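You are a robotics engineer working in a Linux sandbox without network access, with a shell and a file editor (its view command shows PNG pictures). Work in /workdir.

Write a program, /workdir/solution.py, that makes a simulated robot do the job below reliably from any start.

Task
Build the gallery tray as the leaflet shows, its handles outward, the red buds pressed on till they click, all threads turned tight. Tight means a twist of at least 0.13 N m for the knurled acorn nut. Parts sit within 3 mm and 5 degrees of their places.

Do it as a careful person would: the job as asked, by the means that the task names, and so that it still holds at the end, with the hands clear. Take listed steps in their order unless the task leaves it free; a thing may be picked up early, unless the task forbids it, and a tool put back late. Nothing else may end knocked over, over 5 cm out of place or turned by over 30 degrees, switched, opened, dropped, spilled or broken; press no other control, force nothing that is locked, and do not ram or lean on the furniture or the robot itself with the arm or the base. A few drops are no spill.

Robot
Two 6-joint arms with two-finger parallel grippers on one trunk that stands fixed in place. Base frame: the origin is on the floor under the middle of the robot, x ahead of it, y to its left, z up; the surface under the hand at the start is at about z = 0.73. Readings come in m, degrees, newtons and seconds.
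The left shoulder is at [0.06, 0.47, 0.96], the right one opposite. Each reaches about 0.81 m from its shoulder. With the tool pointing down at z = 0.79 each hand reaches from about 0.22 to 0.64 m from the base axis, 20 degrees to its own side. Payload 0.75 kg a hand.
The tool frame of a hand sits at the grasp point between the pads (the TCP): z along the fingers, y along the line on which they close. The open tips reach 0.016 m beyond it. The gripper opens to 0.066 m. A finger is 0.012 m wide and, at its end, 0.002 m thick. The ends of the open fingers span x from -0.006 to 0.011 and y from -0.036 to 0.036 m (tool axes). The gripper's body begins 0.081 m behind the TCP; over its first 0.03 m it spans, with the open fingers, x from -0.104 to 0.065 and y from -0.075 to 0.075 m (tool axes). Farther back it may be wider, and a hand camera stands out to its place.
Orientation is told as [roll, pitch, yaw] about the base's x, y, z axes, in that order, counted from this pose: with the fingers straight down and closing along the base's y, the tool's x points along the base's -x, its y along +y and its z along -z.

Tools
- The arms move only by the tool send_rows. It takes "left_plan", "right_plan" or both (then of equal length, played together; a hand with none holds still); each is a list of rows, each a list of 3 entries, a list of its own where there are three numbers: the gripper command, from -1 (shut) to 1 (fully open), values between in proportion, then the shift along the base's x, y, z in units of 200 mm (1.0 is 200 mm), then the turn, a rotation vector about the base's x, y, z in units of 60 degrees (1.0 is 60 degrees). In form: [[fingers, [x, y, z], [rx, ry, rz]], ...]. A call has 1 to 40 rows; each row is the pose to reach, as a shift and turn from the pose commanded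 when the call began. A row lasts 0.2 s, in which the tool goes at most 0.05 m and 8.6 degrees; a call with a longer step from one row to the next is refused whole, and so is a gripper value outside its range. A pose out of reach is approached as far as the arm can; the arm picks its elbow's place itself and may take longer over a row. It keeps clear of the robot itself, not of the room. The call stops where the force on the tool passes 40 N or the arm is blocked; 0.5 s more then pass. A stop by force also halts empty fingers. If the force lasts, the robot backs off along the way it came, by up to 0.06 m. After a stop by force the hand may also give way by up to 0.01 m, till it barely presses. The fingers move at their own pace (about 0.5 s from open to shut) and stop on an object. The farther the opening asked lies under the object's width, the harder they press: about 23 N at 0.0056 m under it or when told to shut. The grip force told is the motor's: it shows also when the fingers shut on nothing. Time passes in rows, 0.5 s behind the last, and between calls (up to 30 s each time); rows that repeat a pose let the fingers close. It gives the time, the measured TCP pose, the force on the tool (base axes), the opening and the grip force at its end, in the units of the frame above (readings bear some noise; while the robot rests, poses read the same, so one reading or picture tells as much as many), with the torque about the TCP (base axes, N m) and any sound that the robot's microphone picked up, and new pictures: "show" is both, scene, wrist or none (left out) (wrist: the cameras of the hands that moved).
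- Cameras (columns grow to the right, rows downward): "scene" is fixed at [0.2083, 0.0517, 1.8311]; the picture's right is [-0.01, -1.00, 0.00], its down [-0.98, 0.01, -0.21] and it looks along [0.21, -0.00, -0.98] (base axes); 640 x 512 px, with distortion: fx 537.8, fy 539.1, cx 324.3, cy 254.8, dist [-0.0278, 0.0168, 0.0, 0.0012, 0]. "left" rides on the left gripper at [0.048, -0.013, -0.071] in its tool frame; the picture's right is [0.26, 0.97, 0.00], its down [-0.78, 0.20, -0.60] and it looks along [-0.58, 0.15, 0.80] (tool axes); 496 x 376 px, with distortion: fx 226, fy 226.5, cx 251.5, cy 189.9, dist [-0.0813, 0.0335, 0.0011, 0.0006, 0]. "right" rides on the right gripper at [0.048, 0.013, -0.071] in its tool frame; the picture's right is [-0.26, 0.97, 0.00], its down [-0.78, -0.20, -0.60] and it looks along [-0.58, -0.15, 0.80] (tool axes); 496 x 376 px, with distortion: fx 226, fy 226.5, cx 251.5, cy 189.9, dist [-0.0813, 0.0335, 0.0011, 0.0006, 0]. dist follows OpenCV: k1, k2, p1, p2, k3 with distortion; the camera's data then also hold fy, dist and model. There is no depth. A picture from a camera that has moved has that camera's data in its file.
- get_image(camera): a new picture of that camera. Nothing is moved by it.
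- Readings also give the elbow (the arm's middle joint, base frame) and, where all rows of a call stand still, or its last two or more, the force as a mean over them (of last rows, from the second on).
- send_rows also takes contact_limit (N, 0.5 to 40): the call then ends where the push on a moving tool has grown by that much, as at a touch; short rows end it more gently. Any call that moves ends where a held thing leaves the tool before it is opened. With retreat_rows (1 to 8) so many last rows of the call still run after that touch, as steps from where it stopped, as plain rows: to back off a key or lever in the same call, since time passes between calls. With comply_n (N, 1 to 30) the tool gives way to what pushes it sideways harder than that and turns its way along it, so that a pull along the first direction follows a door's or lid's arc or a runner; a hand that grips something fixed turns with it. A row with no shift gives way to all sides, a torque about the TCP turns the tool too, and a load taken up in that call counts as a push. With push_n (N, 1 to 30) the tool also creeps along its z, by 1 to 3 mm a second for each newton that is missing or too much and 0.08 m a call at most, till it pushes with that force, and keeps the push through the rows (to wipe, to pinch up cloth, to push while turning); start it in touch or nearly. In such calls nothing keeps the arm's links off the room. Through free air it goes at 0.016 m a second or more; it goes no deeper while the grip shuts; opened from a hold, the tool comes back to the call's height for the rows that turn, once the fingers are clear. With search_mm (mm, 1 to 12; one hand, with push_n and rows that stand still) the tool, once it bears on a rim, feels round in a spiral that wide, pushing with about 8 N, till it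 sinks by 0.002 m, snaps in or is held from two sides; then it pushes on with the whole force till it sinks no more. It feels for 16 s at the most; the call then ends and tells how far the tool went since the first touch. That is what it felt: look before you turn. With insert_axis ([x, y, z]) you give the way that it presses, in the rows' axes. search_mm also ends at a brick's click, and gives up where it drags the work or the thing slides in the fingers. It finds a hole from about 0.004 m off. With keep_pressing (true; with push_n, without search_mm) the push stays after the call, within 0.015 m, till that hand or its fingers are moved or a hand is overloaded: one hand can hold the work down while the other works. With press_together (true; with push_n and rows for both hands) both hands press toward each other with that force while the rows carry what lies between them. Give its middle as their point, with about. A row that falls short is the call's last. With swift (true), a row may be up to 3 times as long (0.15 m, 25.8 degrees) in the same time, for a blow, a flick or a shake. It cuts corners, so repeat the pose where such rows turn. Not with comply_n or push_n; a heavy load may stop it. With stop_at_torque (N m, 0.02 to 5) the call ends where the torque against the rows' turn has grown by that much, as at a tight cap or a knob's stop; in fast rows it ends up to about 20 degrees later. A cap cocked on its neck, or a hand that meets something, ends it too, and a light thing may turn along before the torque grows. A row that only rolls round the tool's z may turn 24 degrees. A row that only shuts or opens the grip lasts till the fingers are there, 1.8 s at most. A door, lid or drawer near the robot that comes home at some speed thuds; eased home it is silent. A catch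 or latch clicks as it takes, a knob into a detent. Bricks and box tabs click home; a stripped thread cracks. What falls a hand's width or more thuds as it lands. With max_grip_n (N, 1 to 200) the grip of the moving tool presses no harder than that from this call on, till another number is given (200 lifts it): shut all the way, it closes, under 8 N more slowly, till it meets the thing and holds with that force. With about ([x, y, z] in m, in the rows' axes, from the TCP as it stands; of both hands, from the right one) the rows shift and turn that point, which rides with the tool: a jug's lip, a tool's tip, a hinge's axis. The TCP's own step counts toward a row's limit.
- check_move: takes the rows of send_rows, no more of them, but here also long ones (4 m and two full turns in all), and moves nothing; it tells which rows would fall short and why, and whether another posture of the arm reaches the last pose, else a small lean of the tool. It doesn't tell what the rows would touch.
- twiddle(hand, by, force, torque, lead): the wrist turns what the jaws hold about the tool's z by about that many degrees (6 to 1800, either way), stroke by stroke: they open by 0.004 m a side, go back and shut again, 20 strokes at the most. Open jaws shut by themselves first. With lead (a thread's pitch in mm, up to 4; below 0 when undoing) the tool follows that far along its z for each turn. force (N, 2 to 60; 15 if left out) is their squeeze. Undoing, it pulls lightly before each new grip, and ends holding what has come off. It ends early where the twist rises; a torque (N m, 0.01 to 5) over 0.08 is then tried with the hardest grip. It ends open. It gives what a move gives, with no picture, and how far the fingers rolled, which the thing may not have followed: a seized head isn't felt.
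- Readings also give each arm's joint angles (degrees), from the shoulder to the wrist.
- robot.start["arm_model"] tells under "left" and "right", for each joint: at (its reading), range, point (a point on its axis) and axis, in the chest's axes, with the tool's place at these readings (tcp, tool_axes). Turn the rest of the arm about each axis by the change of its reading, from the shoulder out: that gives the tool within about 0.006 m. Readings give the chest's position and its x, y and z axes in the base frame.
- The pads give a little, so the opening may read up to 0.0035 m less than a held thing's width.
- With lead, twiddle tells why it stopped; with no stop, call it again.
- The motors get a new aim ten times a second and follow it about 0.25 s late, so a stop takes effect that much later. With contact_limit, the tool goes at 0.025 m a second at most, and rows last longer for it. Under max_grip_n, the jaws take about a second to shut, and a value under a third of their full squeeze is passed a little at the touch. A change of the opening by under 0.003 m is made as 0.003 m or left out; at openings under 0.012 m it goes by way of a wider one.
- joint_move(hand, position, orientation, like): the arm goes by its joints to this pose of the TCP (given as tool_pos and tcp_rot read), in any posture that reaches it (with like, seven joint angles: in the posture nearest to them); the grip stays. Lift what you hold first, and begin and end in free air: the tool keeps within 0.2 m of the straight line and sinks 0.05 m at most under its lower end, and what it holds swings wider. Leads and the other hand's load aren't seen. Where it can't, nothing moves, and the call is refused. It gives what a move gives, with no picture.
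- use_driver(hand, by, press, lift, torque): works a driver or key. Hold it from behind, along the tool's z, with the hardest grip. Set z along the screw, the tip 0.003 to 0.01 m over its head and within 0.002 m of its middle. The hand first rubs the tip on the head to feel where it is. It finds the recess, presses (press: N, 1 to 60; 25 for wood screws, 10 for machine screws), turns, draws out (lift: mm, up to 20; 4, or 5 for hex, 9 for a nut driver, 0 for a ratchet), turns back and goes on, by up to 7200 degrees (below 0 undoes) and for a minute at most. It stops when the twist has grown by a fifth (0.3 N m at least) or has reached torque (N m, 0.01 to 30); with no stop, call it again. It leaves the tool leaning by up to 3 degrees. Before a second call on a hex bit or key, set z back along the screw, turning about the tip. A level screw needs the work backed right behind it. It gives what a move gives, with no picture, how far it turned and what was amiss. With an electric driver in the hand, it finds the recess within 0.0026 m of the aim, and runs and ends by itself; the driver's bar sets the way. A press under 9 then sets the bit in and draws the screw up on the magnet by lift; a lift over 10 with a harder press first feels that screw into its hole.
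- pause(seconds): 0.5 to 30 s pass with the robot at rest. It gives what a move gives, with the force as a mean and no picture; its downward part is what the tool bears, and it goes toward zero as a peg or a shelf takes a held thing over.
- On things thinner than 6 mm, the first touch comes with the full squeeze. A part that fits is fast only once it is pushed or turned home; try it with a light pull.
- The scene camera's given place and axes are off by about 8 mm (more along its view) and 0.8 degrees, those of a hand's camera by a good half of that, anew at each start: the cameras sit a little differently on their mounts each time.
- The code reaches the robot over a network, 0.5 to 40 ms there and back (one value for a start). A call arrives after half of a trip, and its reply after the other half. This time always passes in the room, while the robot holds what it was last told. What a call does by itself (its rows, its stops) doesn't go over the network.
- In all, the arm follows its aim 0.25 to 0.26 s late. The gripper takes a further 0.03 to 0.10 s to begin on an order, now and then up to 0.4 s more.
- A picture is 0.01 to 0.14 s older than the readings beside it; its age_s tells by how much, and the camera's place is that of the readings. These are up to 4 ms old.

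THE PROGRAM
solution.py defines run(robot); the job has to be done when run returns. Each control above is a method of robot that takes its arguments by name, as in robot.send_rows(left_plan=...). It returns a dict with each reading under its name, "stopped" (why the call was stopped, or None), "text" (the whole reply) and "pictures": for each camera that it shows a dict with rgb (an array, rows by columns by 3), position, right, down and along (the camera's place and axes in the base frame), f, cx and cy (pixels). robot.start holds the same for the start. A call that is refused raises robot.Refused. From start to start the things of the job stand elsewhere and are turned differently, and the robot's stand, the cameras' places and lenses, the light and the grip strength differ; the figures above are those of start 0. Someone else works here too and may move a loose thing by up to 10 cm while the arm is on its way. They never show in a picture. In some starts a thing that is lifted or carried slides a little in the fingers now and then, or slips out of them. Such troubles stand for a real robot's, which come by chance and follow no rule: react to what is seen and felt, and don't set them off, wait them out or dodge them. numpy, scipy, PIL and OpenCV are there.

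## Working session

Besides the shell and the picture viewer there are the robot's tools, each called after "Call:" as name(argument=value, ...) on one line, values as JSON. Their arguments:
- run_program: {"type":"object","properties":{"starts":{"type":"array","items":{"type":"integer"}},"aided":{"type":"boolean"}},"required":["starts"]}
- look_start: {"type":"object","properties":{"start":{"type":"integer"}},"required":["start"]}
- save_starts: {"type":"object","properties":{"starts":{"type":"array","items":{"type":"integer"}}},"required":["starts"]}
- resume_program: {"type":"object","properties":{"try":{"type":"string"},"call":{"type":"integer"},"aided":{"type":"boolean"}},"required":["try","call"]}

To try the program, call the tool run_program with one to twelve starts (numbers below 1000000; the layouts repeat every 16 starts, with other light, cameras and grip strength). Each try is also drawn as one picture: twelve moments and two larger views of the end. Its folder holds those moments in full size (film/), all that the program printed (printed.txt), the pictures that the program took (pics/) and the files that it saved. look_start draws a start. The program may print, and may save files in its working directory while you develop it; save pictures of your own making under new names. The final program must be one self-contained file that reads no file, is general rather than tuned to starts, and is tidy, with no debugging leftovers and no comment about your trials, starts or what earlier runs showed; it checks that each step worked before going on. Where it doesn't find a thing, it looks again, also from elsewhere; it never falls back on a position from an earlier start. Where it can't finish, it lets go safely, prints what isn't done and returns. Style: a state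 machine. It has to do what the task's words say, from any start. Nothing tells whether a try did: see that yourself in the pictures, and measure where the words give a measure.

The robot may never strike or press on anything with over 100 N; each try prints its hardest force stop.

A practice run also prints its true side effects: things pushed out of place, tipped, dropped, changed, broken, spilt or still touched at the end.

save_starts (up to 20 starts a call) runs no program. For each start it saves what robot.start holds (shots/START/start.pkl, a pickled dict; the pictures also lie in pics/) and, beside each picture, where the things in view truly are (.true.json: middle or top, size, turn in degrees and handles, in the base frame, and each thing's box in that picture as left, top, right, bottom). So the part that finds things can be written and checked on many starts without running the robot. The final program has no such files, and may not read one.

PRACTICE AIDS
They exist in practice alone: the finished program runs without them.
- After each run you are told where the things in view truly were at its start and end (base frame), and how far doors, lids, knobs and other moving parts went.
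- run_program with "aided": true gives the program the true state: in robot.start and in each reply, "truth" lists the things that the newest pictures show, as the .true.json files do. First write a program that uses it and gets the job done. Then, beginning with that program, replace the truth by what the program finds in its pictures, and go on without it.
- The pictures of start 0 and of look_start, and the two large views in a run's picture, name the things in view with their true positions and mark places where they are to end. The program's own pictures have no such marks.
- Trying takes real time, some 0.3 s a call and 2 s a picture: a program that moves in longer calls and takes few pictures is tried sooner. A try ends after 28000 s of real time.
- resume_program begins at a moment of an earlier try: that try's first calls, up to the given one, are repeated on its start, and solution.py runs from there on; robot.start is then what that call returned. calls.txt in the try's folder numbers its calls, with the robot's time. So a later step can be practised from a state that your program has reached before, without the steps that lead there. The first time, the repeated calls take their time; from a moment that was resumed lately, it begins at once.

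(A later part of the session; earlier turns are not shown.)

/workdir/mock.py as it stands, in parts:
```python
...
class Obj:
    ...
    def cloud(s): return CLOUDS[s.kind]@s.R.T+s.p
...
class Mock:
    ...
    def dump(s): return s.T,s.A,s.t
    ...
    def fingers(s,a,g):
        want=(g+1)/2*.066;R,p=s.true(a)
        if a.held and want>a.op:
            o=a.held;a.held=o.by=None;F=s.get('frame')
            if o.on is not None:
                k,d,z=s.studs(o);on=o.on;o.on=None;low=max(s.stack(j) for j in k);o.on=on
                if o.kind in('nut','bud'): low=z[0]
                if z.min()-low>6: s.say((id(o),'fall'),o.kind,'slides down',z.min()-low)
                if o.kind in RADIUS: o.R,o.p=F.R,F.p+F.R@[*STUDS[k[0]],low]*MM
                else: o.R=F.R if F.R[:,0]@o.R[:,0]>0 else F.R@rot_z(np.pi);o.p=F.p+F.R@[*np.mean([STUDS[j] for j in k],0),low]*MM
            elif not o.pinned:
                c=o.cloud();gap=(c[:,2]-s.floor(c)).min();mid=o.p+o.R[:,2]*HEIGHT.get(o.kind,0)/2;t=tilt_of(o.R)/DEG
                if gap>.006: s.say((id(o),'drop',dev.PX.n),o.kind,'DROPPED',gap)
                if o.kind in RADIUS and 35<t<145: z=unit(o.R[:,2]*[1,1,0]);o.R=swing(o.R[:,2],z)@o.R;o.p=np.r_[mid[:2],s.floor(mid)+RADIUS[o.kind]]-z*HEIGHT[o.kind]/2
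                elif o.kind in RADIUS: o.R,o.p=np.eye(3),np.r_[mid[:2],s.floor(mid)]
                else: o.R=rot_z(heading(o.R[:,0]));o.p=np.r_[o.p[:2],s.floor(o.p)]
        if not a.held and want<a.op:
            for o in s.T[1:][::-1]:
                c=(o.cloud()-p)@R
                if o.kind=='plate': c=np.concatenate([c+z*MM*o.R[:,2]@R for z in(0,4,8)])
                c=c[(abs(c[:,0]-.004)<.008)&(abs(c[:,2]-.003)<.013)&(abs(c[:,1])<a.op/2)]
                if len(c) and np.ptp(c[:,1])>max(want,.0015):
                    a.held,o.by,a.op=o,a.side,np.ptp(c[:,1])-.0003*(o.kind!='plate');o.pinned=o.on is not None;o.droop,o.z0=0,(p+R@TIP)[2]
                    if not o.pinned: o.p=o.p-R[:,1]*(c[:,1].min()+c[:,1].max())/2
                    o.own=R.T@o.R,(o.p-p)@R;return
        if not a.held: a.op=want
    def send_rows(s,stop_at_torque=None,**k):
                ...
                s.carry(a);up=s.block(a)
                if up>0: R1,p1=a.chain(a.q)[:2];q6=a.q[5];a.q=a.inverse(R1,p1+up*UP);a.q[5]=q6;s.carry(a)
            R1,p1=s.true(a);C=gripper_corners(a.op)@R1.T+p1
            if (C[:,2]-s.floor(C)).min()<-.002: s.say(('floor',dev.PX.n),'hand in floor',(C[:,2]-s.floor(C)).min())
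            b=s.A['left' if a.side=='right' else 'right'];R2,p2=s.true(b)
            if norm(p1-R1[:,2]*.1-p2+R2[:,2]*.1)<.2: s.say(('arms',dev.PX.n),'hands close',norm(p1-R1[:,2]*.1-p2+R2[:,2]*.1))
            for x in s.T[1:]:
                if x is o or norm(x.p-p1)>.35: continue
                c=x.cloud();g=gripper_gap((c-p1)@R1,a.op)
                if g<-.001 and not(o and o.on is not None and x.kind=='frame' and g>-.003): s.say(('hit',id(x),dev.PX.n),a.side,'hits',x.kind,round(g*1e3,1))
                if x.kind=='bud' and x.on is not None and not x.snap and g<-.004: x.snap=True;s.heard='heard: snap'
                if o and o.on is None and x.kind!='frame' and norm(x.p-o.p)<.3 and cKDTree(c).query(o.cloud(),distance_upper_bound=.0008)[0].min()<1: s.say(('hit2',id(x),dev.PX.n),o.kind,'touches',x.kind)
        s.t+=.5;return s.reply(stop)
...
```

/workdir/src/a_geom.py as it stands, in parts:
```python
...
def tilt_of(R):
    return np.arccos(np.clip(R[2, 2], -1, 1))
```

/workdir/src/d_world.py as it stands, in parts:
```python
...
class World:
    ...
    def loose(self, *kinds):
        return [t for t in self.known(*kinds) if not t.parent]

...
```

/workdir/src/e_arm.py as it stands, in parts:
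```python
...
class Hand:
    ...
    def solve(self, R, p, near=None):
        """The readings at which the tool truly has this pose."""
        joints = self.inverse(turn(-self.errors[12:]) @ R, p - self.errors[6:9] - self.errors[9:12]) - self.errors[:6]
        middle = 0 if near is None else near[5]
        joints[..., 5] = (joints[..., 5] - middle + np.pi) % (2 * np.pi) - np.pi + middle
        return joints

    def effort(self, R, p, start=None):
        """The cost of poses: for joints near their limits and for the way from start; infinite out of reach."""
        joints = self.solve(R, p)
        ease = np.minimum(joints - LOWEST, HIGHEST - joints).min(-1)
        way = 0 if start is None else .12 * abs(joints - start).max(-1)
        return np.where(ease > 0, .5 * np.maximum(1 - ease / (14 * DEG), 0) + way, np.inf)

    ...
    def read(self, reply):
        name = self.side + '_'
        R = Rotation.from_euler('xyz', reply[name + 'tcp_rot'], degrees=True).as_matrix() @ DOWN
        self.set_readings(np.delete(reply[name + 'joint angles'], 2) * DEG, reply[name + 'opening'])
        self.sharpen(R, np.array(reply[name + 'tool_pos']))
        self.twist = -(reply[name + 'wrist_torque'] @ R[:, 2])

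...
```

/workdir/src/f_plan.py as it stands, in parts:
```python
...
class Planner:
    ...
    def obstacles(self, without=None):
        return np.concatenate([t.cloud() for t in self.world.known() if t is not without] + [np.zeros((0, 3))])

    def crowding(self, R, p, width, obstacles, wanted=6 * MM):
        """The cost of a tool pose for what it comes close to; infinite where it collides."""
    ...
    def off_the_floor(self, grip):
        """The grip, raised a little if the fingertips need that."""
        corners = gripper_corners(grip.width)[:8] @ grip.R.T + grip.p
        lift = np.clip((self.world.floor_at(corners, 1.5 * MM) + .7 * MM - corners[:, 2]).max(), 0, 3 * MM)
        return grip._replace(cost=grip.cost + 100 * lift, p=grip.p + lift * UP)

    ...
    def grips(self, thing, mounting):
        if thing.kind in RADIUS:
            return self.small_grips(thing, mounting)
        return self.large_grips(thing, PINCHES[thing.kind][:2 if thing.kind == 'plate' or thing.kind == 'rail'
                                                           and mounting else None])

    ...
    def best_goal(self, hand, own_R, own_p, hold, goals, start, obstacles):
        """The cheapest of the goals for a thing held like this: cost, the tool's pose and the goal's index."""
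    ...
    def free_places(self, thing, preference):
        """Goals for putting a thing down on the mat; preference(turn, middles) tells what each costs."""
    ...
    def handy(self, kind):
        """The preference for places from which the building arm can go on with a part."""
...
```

```bash
cd /workdir && python - <<'E'
import pickle,numpy as np
L=pickle.load(open('v/lay.pkl','rb'))
i=[j for j,(k,R,p) in enumerate(L[16]) if k=='nut' and abs(p[0]-.283)<.015 and abs(p[1]+.025)<.03];print(i)
k,R,p=L[16][i[1]];L[16][i[1]]=(k,R,p+[-.01,-.2,0]);pickle.dump(L,open('v/lay.pkl','wb'))
E
python - <<'E'
import re
s=open('/workdir/mock.py').read()
s=s.replace("if o.kind=='plate': c=np.concatenate([c+z*MM*o.R[:,2]@R for z in(0,4,8)])","if o.kind=='plate': c=c[CLOUDS['plate'][:,2]>.003]")
s=s.replace("c=x.cloud();g=gripper_gap","c=x.cloud()[CLOUDS[x.kind][:,2]>.003*(x.kind=='plate')-1e-6];g=gripper_gap")
open('/workdir/mock.py','w').write(s)
E
(python mock.py 16 17 18 19 > mk/a.txt 2>&1 &) ; python mock.py 20 21 22 23 > mk/b.txt 2>&1; sleep 5; cut -c1-420 mk/a.txt mk/b.txt
```

```text
[16, 19]
# 16
  MOCK 76 left hits plate -1.2
  MOCK 230 hands close 0.1976164954122379
  MOCK 276 right hits handle -1.6
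  MOCK 283 right hits handle -4.0
Setback in step "nut": there is no place for the nut.
  (call 380)
Setback in step "bud": there is no place for the bud.
  (call 662)
The tray is built.
surv@0 make@26 make@38 make@50 plat@50 draw@79 draw@98 balu@98 balu@114 balu@130 balu@146 balu@162 balu@178 balu@189 balu@205 rail@205 rail@220 rail@250 hand@250 hand@271 hand@285 hand@307 nut@307 nut@321 nut@371 nut@384 nut@432 nut@447 nut@497 nut@511 nut@561 rose@561 rose@577 rose@589 rose@606 bud@606 bud@620 bud@641 bud@653 bud@666 bud@689 chec@689
state done calls 694 sim 1131s real 57s cpu 57s setbacks 2
[]
# 17
  MOCK 64 left hits plate -1.3
  MOCK 218 hands close 0.1918393914155396
  MOCK 271 right hits handle -2.5
Setback in step "bud": there is no place for the bud.
  (call 602)
The tray is built.
surv@0 make@26 make@38 plat@38 draw@67 draw@86 balu@86 balu@102 balu@118 balu@134 balu@150 balu@166 balu@177 balu@193 rail@193 rail@208 rail@238 hand@238 hand@259 hand@273 hand@297 nut@297 nut@311 nut@359 nut@372 nut@422 nut@435 nut@487 nut@500 nut@550 rose@550 rose@566 rose@578 rose@595 bud@595 bud@606 bud@626 bud@639 bud@659 chec@659
state done calls 664 sim 1069s real 55s cpu 55s setbacks 1
[]
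# 18
  MOCK 281 right hits handle -2.9
Setback in step "bud": there is no way to take the bud.
  (call 644)
Setback in step "bud": there is no way to take the bud.
  (call 646)
Setback in step "bud": there is no way to take the bud.
  (call 648)
Setback in step "bud": there is no way to take the bud.
  (call 650)
Setback in step "bud": there is no way to take the bud.
  (call 652)
Setback in step "bud": there is no way to take the bud.
  (call 654)
HALT setbacks
surv@0 make@26 make@37 make@48 make@64 plat@64 draw@93 draw@112 balu@112 balu@129 balu@148 balu@164 balu@180 balu@196 balu@212 rail@212 rail@227 rail@250 hand@250 hand@270 hand@283 hand@305 nut@305 nut@317 nut@368 nut@381 nut@429 nut@442 nut@493 nut@508 nut@522 nut@569 rose@569 rose@585 rose@597 rose@614 bud@614 bud@626 bud@644 bud@646 bud@648 bud@650 bud@652 bud@654
state bud calls 656 sim 1042s real 52s cpu 51s setbacks 6
['bud']
# 19
  MOCK 115 left hits plate -1.4
Setback in step "baluster": there is no place for the baluster.
  (call 206)
Setback in step "rail": there is no way to take the rail.
  (call 240)
Setback in step "rail": there is no way to take the rail.
  (call 242)
Setback in step "rail": there is no way to take the rail.
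  (call 244)
Setback in step "rail": there is no way to take the rail.
  (call 246)
Setback in step "rail": there is no way to take the rail.
  (call 248)
HALT setbacks
surv@0 make@26 make@38 make@49 make@60 make@71 make@88 plat@88 draw@118 balu@118 balu@135 balu@151 balu@167 balu@183 balu@199 balu@210 balu@224 balu@240 rail@240 rail@242 rail@244 rail@246 rail@248
state rail calls 250 sim 365s real 25s cpu 24s setbacks 6
['rail', 'handle', 'handle', 'rosette', 'rosette', 'nut', 'nut', 'nut', 'bud', 'bud', 'nut']
# 20
  MOCK 52 left hits plate -1.0
  MOCK 236 right hits handle -1.6
  MOCK 243 right hits handle -4.4
  MOCK 244 right hits handle -1.1
  MOCK 527 hand in floor -0.0024869202750990027
  MOCK 558 hand in floor -0.0025343595057354396
The tray is built.
surv@0 make@26 plat@26 draw@55 draw@74 balu@74 balu@91 balu@107 balu@123 balu@140 balu@157 balu@173 rail@173 rail@188 rail@211 hand@211 hand@231 hand@245 hand@268 nut@268 nut@282 nut@333 nut@346 nut@394 nut@406 nut@456 nut@467 nut@516 rose@516 rose@528 rose@545 rose@559 rose@576 bud@576 bud@587 bud@607 bud@619 bud@632 bud@652 chec@652
state done calls 657 sim 1063s real 52s cpu 51s setbacks 0
[]
# 21
  MOCK 257 hands close 0.19518775326591667
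  MOCK 310 right hits handle -2.1
Giving up: the step "bud" does not work out.
  (call 880)
Not done: 1 x bud
surv@0 make@26 make@38 make@49 make@60 make@71 make@87 plat@87 draw@116 draw@135 balu@135 balu@151 balu@167 balu@183 balu@199 balu@215 balu@231 rail@231 rail@247 rail@277 hand@277 hand@298 hand@312 hand@335 nut@335 nut@349 nut@399 nut@411 nut@458 nut@469 nut@519 nut@534 nut@582 rose@582 rose@598 rose@611 rose@628 bud@628 bud@641 bud@662 bud@675 bud@687 bud@699 bud@711 bud@723 bud@735 bud@747 bud@759 bud@771 bud@783 b
state bud calls 883 sim 1270s real 95s cpu 93s setbacks 1
['bud']
# 22
  MOCK 282 right hits handle -2.1
  MOCK 615 hand in floor -0.002170064092150037
The tray is built.
surv@0 make@26 make@37 make@48 make@59 plat@59 draw@88 draw@107 balu@107 balu@123 balu@140 balu@156 balu@173 balu@189 balu@205 rail@205 rail@220 rail@250 hand@250 hand@271 hand@284 hand@305 nut@305 nut@318 nut@369 nut@383 nut@434 nut@447 nut@495 nut@510 nut@524 nut@574 rose@574 rose@586 rose@603 rose@616 rose@632 bud@632 bud@644 bud@662 bud@675 bud@687 bud@707 chec@707
state done calls 712 sim 1159s real 56s cpu 56s setbacks 0
[]
# 23
Setback in step "baluster": there is no place for the baluster.
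  (call 169)
  MOCK 302 right hits handle -1.3
  MOCK 304 right hits handle -3.0
  MOCK 311 right hits handle -6.1
  MOCK 312 right hits handle -2.3
  MOCK 595 hand in floor -0.0024086120527101462
Giving up: the step "bud" does not work out.
  (call 895)
Not done: 1 x bud
surv@0 make@26 make@38 make@49 plat@49 draw@78 draw@97 balu@97 balu@113 balu@129 balu@145 balu@161 balu@173 balu@185 balu@203 balu@216 balu@232 rail@232 rail@247 rail@277 hand@277 hand@298 hand@313 hand@335 nut@335 nut@347 nut@395 nut@407 nut@456 nut@470 nut@520 nut@534 nut@584 rose@584 rose@596 rose@614 rose@626 rose@643 bud@643 bud@655 bud@674 bud@686 bud@698 bud@712 bud@724 bud@736 bud@748 bud@760 bud@772 bud@786 
state bud calls 898 sim 1316s real 83s cpu 82s setbacks 2
['bud']
```

```bash
cd /workdir && tr() { awk -v a=$2 -v b=$3 '$1>=a&&$1<=b' mk/$1/trace.txt | cut -c1-170; }; tr 16 272 284; echo; tr 16 371 384; echo; tr 21 662 700 | grep -v "fingers\|let_go"
```

```text
 272  391.2       go l 1 [310. 460. 950.] miss [-0.4  0.  -0.5] [ 0.   0.1 -0.1]  op24.9 Fz0 q [  1 -15 128   4  69   4]
 273  393.9       go r 2 [ 380.3 -288.7  798.2] miss [-0.3  0.3 -0.4] [-0.   0.   0.1]  op25.5 Fz0 q [ 26  29 105   7  61  21]
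 274  393.9       look r 274  | 
 275  395.9       go r 1 [ 380.3 -288.7  761.2] miss [0.1 0.3 0.1] [-0. -0.  0.]  op25.5 Fz0 q [ 26  34 105   8  56  20]
 276  395.9       MOCK right hits handle -1.6
 276  397.2       go r 1 [ 380.3 -288.7  757.2] miss [0.2 0.2 0.2] [-0.  -0.1  0.1] T op25.5 Fz0 q [ 26  34 105   8  55  20]
 277  397.9       fingers [] -> 18.9
 277  397.9   put_down [right]
 279  407.5     go r 3 [346.2  61.8 779.6] miss [-0.6  0.4 -0.3] [0.  0.  0.1]  op18.9 Fz0 q [  66   57   53  -15   60 -123]
 280  407.5     look r 280 hand*:0.99/257 | handle[-0.4  2.1 -0. ]t0/1
 281  409.1     go r 1 [346.1  61.9 761.4] miss [-0.4  0.7  0.4] [ 0.1 -0.   0.1]  op18.9 Fz0 q [  66   59   53  -15   59 -123]
 282  410.6     go r 1 [346.1  61.9 755.4] miss [ 0.  -0.1  1.8] [ 0.   0.1 -0. ] T op18.9 Fz0 q [  66   59   53  -15   58 -122]
 282  410.6     let_go [right,0.01,0.035]
 283  410.6       MOCK right hits handle -4.0
 283  411.3       fingers [0.02891] -> 28.9
 284  412.8       go r 1 [346.1  61.8 790.3] miss [0.1 0.4 1.6] [ 0.2 -0.   0.1]  op28.9 Fz0 q [  66   56   53  -15   62 -123]

 371  556.6     look l 371 plat:0.98/334 rail:0.98/464 fram:1.00/44 | frame[-0.3  2.2  0.1]t0/0
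 371  556.6 ===== nut
 371  556.6 find [nut]
 371  556.6 transfer [[nut@[291  -7 739],nut@[ 263 -235  739],nut@[ 380 -238  749]]]
 371  556.6   pick [nut@[ 263 -235  739],[left,right],False]
 371  556.6     grasp [nut@[ 263 -235  739],[left,right]]
 372  562.6       go l 2 [310. 460. 950.] miss [-0.4 -0.3 -0.5] [-0.   0.1  0. ]  op25.0 Fz0 q [  1 -15 128   4  69   5]
 373  566.3       go r 2 [ 277.1 -222.3  772.5] miss [-0.3 -0.3 -0.3] [-0.1 -0.   0.2]  op31.2 Fz0 q [ 47  36 102   2  72   4]
 374  566.3       look r 374  | 
 375  567.9       go r 1 [ 277.  -222.3  750.6] miss [0.5 0.5 0.2] [ 0.1 -0.1  0. ]  op31.2 Fz0 q [ 47  39 101   2  69   3]
 376  568.8       go r 1 [ 277.  -222.3  750.6] miss [-0.3 -0.5 -0.1] [-0.1  0.1  0.1]  op31.2 Fz0 q [ 47  39 102   2  69   3]
 377  569.7       go r 1 [ 277.  -222.3  746.6] miss [0.2 0.1 0. ] [-0.  -0.   0.1] T op31.2 Fz0 q [ 47  40 101   2  68   3]
 378  570.4       fingers [] -> 17.9
 378  570.4   put_down [right]
 379  576.9     go r 3 [345.2  56.5 783.2] miss [-0.1  0.1 -0.3] [ 0.  0. -0.]  op17.9 Fz0 q [ 75  52  76 -65  46 107]
 380  576.9     look r 380 plat:0.96/118 rail:1.00/97 fram:0.98/66 nut*:0.99/57 | frame[-0.3  2.2  0.1]t0/0 nut[-0.3  2.1 -0. ]t9/9
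 380  576.9     SETBACK there is no place for the nut
 380  576.9 free_hands []
 381  579.7   go r 1 [345.2  56.4 873.1] miss [0.  0.2 1.5] [ 0.1 -0.   0. ]  op17.9 Fz0 q [ 75  42  76 -58  51  95]
 381  579.7   put_down [right]
 381  579.7     SETBACK there is no place for the nut
 381  579.7   lower [right]
 382  583.0     go r 1 [345.2  56.5 761.1] miss [-0.1 -0.5 -0.5] [-0.   0.1 -0.1] T op17.9 Fz0 q [ 75  55  75 -67  45 110]
 382  583.0   let_go [right,0.007,0.07]
 383  583.7     fingers [0.02488] -> 24.9
 384  585.6     go r 1 [345.2  56.  829.6] miss [-0.2 -0.3 -0.4] [-0.1  0.  -0. ]  op24.9 Fz0 q [ 75  46  77 -61  48 101]
 384  585.6 ===== nut
 384  585.6 find [nut]
 384  585.6 pick [nut@[349  57 741],[left],True]
 384  585.6   grasp [nut@[349  57 741],[left]]

 662 1059.3   look l 662 plat:0.48/100X rail:1.00/393 | 
 662 1059.3 ===== bud
 662 1059.3 find [bud]
 662 1059.3 transfer [[bud@[413 505 748]]]
 662 1059.3   pick [bud@[413 505 748],[left,right],False]
 662 1059.3     grasp [bud@[413 505 748],[left,right]]
 663 1065.3       go l 3 [412.1 519.6 782.7] miss [-0.6 -0.6 -0.8] [-0.1  0.2 -0.1]  op28.8 Fz0 q [-15  24 117  18  44  68]
 664 1065.3       look l 664  | 
 665 1066.9       go l 1 [412.1 519.6 761.7] miss [ 0.2 -0.2  0.1] [ 0. -0. -0.]  op28.8 Fz0 q [-15  27 117  19  41  66]
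 666 1068.2       go l 1 [412.1 519.6 757.7] miss [ 0.1  0.3 -0. ] [-0. -0.  0.] T op28.8 Fz0 q [-15  28 117  20  41  66]
 667 1068.9   put_down [left]
 668 1070.2     go l 1 [412.  499.3 779.7] miss [0.3 0.  0.4] [ 0. -0.  0.]  op15.4 Fz0 q [-12  24 118  19  43  70]
 669 1070.2     look l 669 plat:1.00/10 bud*:0.92/59 | bud[-0.4  1.   0. ]t90/90
 670 1071.8     go l 1 [391.4 499.3 780.1] miss [-0.   0.3 -0. ] [-0.1 -0.   0.1]  op15.4 Fz0 q [-12  21 123  20  41  69]
 671 1073.1     go l 1 [391.4 499.3 761.6] miss [ 0.  -0.4 -0.3] [ 0.   0.  -0.1]  op15.4 Fz0 q [-12  24 123  21  38  67]
 672 1074.4     go l 1 [391.4 499.3 755.6] miss [-0.2  0.4  1.6] [-0.  -0.  -0.1] T op15.4 Fz0 q [-12  25 123  21  37  66]
 674 1076.6       go l 1 [391.2 499.6 790.6] miss [0.5 0.1 0.5] [ 0.  -0.1 -0. ]  op25.4 Fz0 q [-12  20 123  19  42  70]
 675 1076.6     look l 675  | 
 675 1076.6 ===== bud
 675 1076.6 find [bud]
 675 1076.6 transfer [[bud@[392 485 748]]]
 675 1076.6   pick [bud@[392 485 748],[left,right],False]
 675 1076.6     grasp [bud@[392 485 748],[left,right]]
 676 1078.0       go l 1 [391.2 499.3 782.6] miss [-0.7 -0.3 -0.5] [-0.1  0.1 -0. ]  op28.8 Fz0 q [-12  21 123  20  41  69]
 677 1078.0       look l 677  | 
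 678 1079.6       go l 1 [391.2 499.3 761.5] miss [ 0.1 -0.2 -0.1] [ 0.  -0.  -0.1]  op28.8 Fz0 q [-12  24 123  21  38  67]
 679 1080.5       go l 1 [391.2 499.3 757.5] miss [-0.  -0.2  0. ] [-0.  0. -0.] T op28.8 Fz0 q [-12  25 123  22  37  67]
 680 1081.2   put_down [left]
 681 1082.3     go l 1 [391.5 498.9 779.6] miss [0.3 0.6 0.4] [ 0.  -0.   0.2]  op15.4 Fz0 q [-13  22 123  21  41  68]
 682 1082.3     look l 682 bud*:0.98/59 | bud[-0.5  1.1 -0.3]t90/90
 683 1083.9     go l 1 [391.6 498.7 761.8] miss [-0.6 -0.5 -0.5] [-0.   0.1 -0.1]  op15.4 Fz0 q [-12  25 123  21  38  67]
 684 1085.2     go l 1 [391.6 498.7 755.8] miss [0.5 0.5 1.2] [ 0.  -0.1 -0. ] T op15.4 Fz0 q [-12  25 123  22  37  66]
 686 1087.4       go l 1 [392.1 499.1 791. ] miss [0.6 0.1 0.5] [ 0.1 -0.1 -0. ]  op25.4 Fz0 q [-12  20 122  19  43  70]
 687 1087.4     look l 687  | 
 687 1087.4 ===== bud
 687 1087.4 find [bud]
 687 1087.4 transfer [[bud@[393 485 748]]]
 687 1087.4   pick [bud@[393 485 748],[left,right],False]
 687 1087.4     grasp [bud@[393 485 748],[left,right]]
 688 1088.8       go l 1 [392.1 499.4 782.6] miss [ 0.  -0.1 -0.2] [-0.1  0.   0. ]  op28.8 Fz0 q [-12  21 122  20  41  68]
 689 1088.8       look l 689  | 
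 690 1090.4       go l 1 [392.  499.4 761.4] miss [-0.6 -0.2 -0.3] [ 0.   0.1 -0. ]  op28.8 Fz0 q [-12  25 123  21  38  67]
 691 1091.3       go l 1 [392.  499.4 757.4] miss [0.6 0.  0.3] [-0.  -0.1 -0. ] T op28.8 Fz0 q [-12  25 122  22  37  66]
 692 1092.0   put_down [left]
 693 1093.1     go l 1 [391.5 499.  779.9] miss [0.1 0.4 0.3] [ 0.  -0.   0.1]  op15.4 Fz0 q [-12  21 123  20  41  68]
 694 1093.1     look l 694 bud*:0.98/59 | bud[-0.5  1.1 -0.4]t90/90
 695 1094.7     go l 1 [391.6 499.  762. ] miss [ 0.3 -0.4 -0.2] [-0.  -0.  -0.1]  op15.4 Fz0 q [-12  25 123  22  38  66]
 696 1096.0     go l 1 [391.6 499.  756. ] miss [0.3 0.5 1.1] [-0. -0. -0.] T op15.4 Fz0 q [-12  25 123  22  37  66]
 698 1098.2       go l 1 [391.8 499.4 791. ] miss [0.8 0.2 0.6] [ 0.  -0.1 -0. ]  op25.4 Fz0 q [-12  20 122  20  43  69]
 699 1098.2     look l 699  | 
 699 1098.2 ===== bud
 699 1098.2 find [bud]
 699 1098.2 transfer [[bud@[393 485 747]]]
 699 1098.2   pick [bud@[393 485 747],[left,right],False]
 699 1098.2     grasp [bud@[393 485 747],[left,right]]
 700 1099.6       go l 1 [391.7 499.4 782.2] miss [-0.7 -0.2 -0.5] [-0.   0.1 -0. ]  op28.8 Fz0 q [-12  21 123  20  41  69]
```

```bash
cd /workdir && cat > d1.py <<'E'
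from mock import *
np.set_printoptions(precision=2)
job,_=pickle.load(open(sys.argv[1],'rb'));W=job.world;P=job.planner;kind=sys.argv[2]
for thing in W.loose(kind):
  print(thing.p,thing.R[:,2]);G=P.free_places(thing,P.handy(kind));obs=P.obstacles(thing);print(len(G.costs),G.least)
  for hand in W.hands:
    for g in P.grips(thing,False):
        e=hand.effort(g.R,g.p,hand.joints)+hand.effort(g.R,g.p+.1*UP)/2
        if g.width-g.hold<.01 and kind in RADIUS: continue
        if not e<np.inf: continue
        g=P.off_the_floor(g);cr=P.crowding(g.R,g.p,g.width,obs)
        c,R,p,i=P.best_goal(hand,g.R.T@thing.R,(thing.p-g.p)@g.R,g.hold,G,hand.solve(g.R,g.p),obs)
        print(hand.side,g.R[:,2],g.R[:,1],'g%.2f e%.2f cr%.2f goal%.2f'%(g.cost,e,cr,c),None if R is None else (G.ps[i],round(tilt_of(G.Rs[i])/DEG),R[:,2]))
E
python d1.py mk/21/ck/0675.pkl bud
```

```text
[0.39 0.48 0.75] [-0.06  1.   -0.  ]
3600 0.0036772156465942315
left [-0.05  0.74 -0.67] [-1.   -0.06  0.  ] g0.36 e0.18 crinf goalinf None
left [-0.04  0.67 -0.74] [-1.   -0.06  0.  ] g0.28 e0.17 crinf goalinf None
left [-0.04  0.59 -0.81] [-1.   -0.06  0.  ] g0.20 e0.16 crinf goalinf None
left [-0.03  0.5  -0.87] [-1.   -0.06  0.  ] g0.14 e0.15 crinf goalinf None
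left [-0.03  0.41 -0.91] [-1.   -0.06  0.  ] g0.09 e0.14 crinf goalinf None
left [-0.02  0.31 -0.95] [-1.   -0.06  0.  ] g0.05 e0.12 crinf goalinf None
left [-0.01  0.21 -0.98] [-1.   -0.06  0.  ] g0.02 e0.10 crinf goal5.39 (array([0.39, 0.5 , 0.75]), 90, array([-0.01,  0.21, -0.98]))
left [-0.01  0.1  -0.99] [-1.   -0.06  0.  ] g0.01 e0.07 crinf goal2.83 (array([0.39, 0.5 , 0.75]), 90, array([-0.01,  0.11, -0.99]))
left [ 0.  0. -1.] [-1.   -0.06  0.  ] g0.00 e0.05 cr2.69 goal2.71 (array([0.39, 0.5 , 0.75]), 90, array([-0.,  0., -1.]))
left [ 0.01 -0.1  -0.99] [-1.   -0.06  0.  ] g0.01 e0.02 cr0.21 goal2.62 (array([0.37, 0.48, 0.75]), 90, array([ 0.01, -0.1 , -0.99]))
left [ 0.01 -0.21 -0.98] [-1.   -0.06  0.  ] g0.02 e0.01 cr0.00 goal2.51 (array([0.39, 0.48, 0.75]), 90, array([ 0.01, -0.21, -0.98]))
left [ 0.02 -0.31 -0.95] [-1.   -0.06  0.  ] g0.05 e0.03 cr0.00 goalinf None
left [ 0.03 -0.41 -0.91] [-1.   -0.06  0.  ] g0.09 e0.04 cr0.00 goalinf None
left [ 0.03 -0.5  -0.87] [-1.   -0.06  0.  ] g0.14 e0.06 cr0.00 goalinf None
left [ 0.04 -0.59 -0.81] [-1.   -0.06  0.  ] g0.22 e0.07 cr0.00 goalinf None
left [ 0.04 -0.67 -0.74] [-1.   -0.06  0.  ] g0.30 e0.08 cr0.12 goalinf None
left [ 0.05 -0.74 -0.67] [-1.   -0.06  0.  ] g0.39 e0.08 crinf goalinf None
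left [ 0.05 -0.74 -0.67] [ 1.    0.06 -0.  ] g0.36 e0.46 cr0.10 goalinf None
left [ 0.04 -0.67 -0.74] [ 1.    0.06 -0.  ] g0.28 e0.45 cr0.00 goalinf None
left [ 0.04 -0.59 -0.81] [ 1.    0.06 -0.  ] g0.20 e0.44 cr0.00 goalinf None
left [ 0.03 -0.5  -0.87] [ 1.    0.06 -0.  ] g0.14 e0.43 cr0.00 goalinf None
left [ 0.03 -0.41 -0.91] [ 1.    0.06 -0.  ] g0.09 e0.42 cr0.00 goalinf None
left [ 0.02 -0.31 -0.95] [ 1.    0.06 -0.  ] g0.05 e0.40 cr0.00 goal2.51 (array([0.39, 0.48, 0.75]), 90, array([ 0.02, -0.31, -0.95]))
left [ 0.01 -0.21 -0.98] [ 1.    0.06 -0.  ] g0.02 e0.38 cr0.00 goal2.51 (array([0.39, 0.48, 0.75]), 90, array([ 0.01, -0.21, -0.98]))
left [ 0.01 -0.1  -0.99] [ 1.    0.06 -0.  ] g0.01 e0.36 cr0.00 goal2.51 (array([0.39, 0.48, 0.75]), 90, array([ 0.01, -0.1 , -0.99]))
left [ 0.  0. -1.] [ 1.    0.06 -0.  ] g0.00 e0.33 cr0.41 goal2.93 (array([0.39, 0.48, 0.75]), 90, array([-0.,  0., -1.]))
left [-0.01  0.1  -0.99] [ 1.    0.06 -0.  ] g0.01 e0.30 crinf goalinf None
left [-0.01  0.21 -0.98] [ 1.    0.06 -0.  ] g0.02 e0.28 crinf goalinf None
left [-0.02  0.31 -0.95] [ 1.    0.06 -0.  ] g0.05 e0.26 crinf goal2.74 (array([0.39, 0.5 , 0.75]), 90, array([ 0.02, -0.31, -0.95]))
left [-0.03  0.41 -0.91] [ 1.    0.06 -0.  ] g0.09 e0.24 crinf goal2.70 (array([0.39, 0.5 , 0.75]), 90, array([ 0.03, -0.41, -0.91]))
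left [-0.03  0.5  -0.87] [ 1.    0.06 -0.  ] g0.14 e0.23 crinf goal2.68 (array([0.39, 0.5 , 0.75]), 90, array([ 0.03, -0.5 , -0.86]))
left [-0.04  0.59 -0.81] [ 1.    0.06 -0.  ] g0.22 e0.21 crinf goal2.69 (array([0.41, 0.5 , 0.75]), 90, array([ 0.04, -0.59, -0.81]))
left [-0.04  0.67 -0.74] [ 1.    0.06 -0.  ] g0.30 e0.21 crinf goalinf None
left [-0.05  0.74 -0.67] [ 1.    0.06 -0.  ] g0.39 e0.20 crinf goalinf None
```

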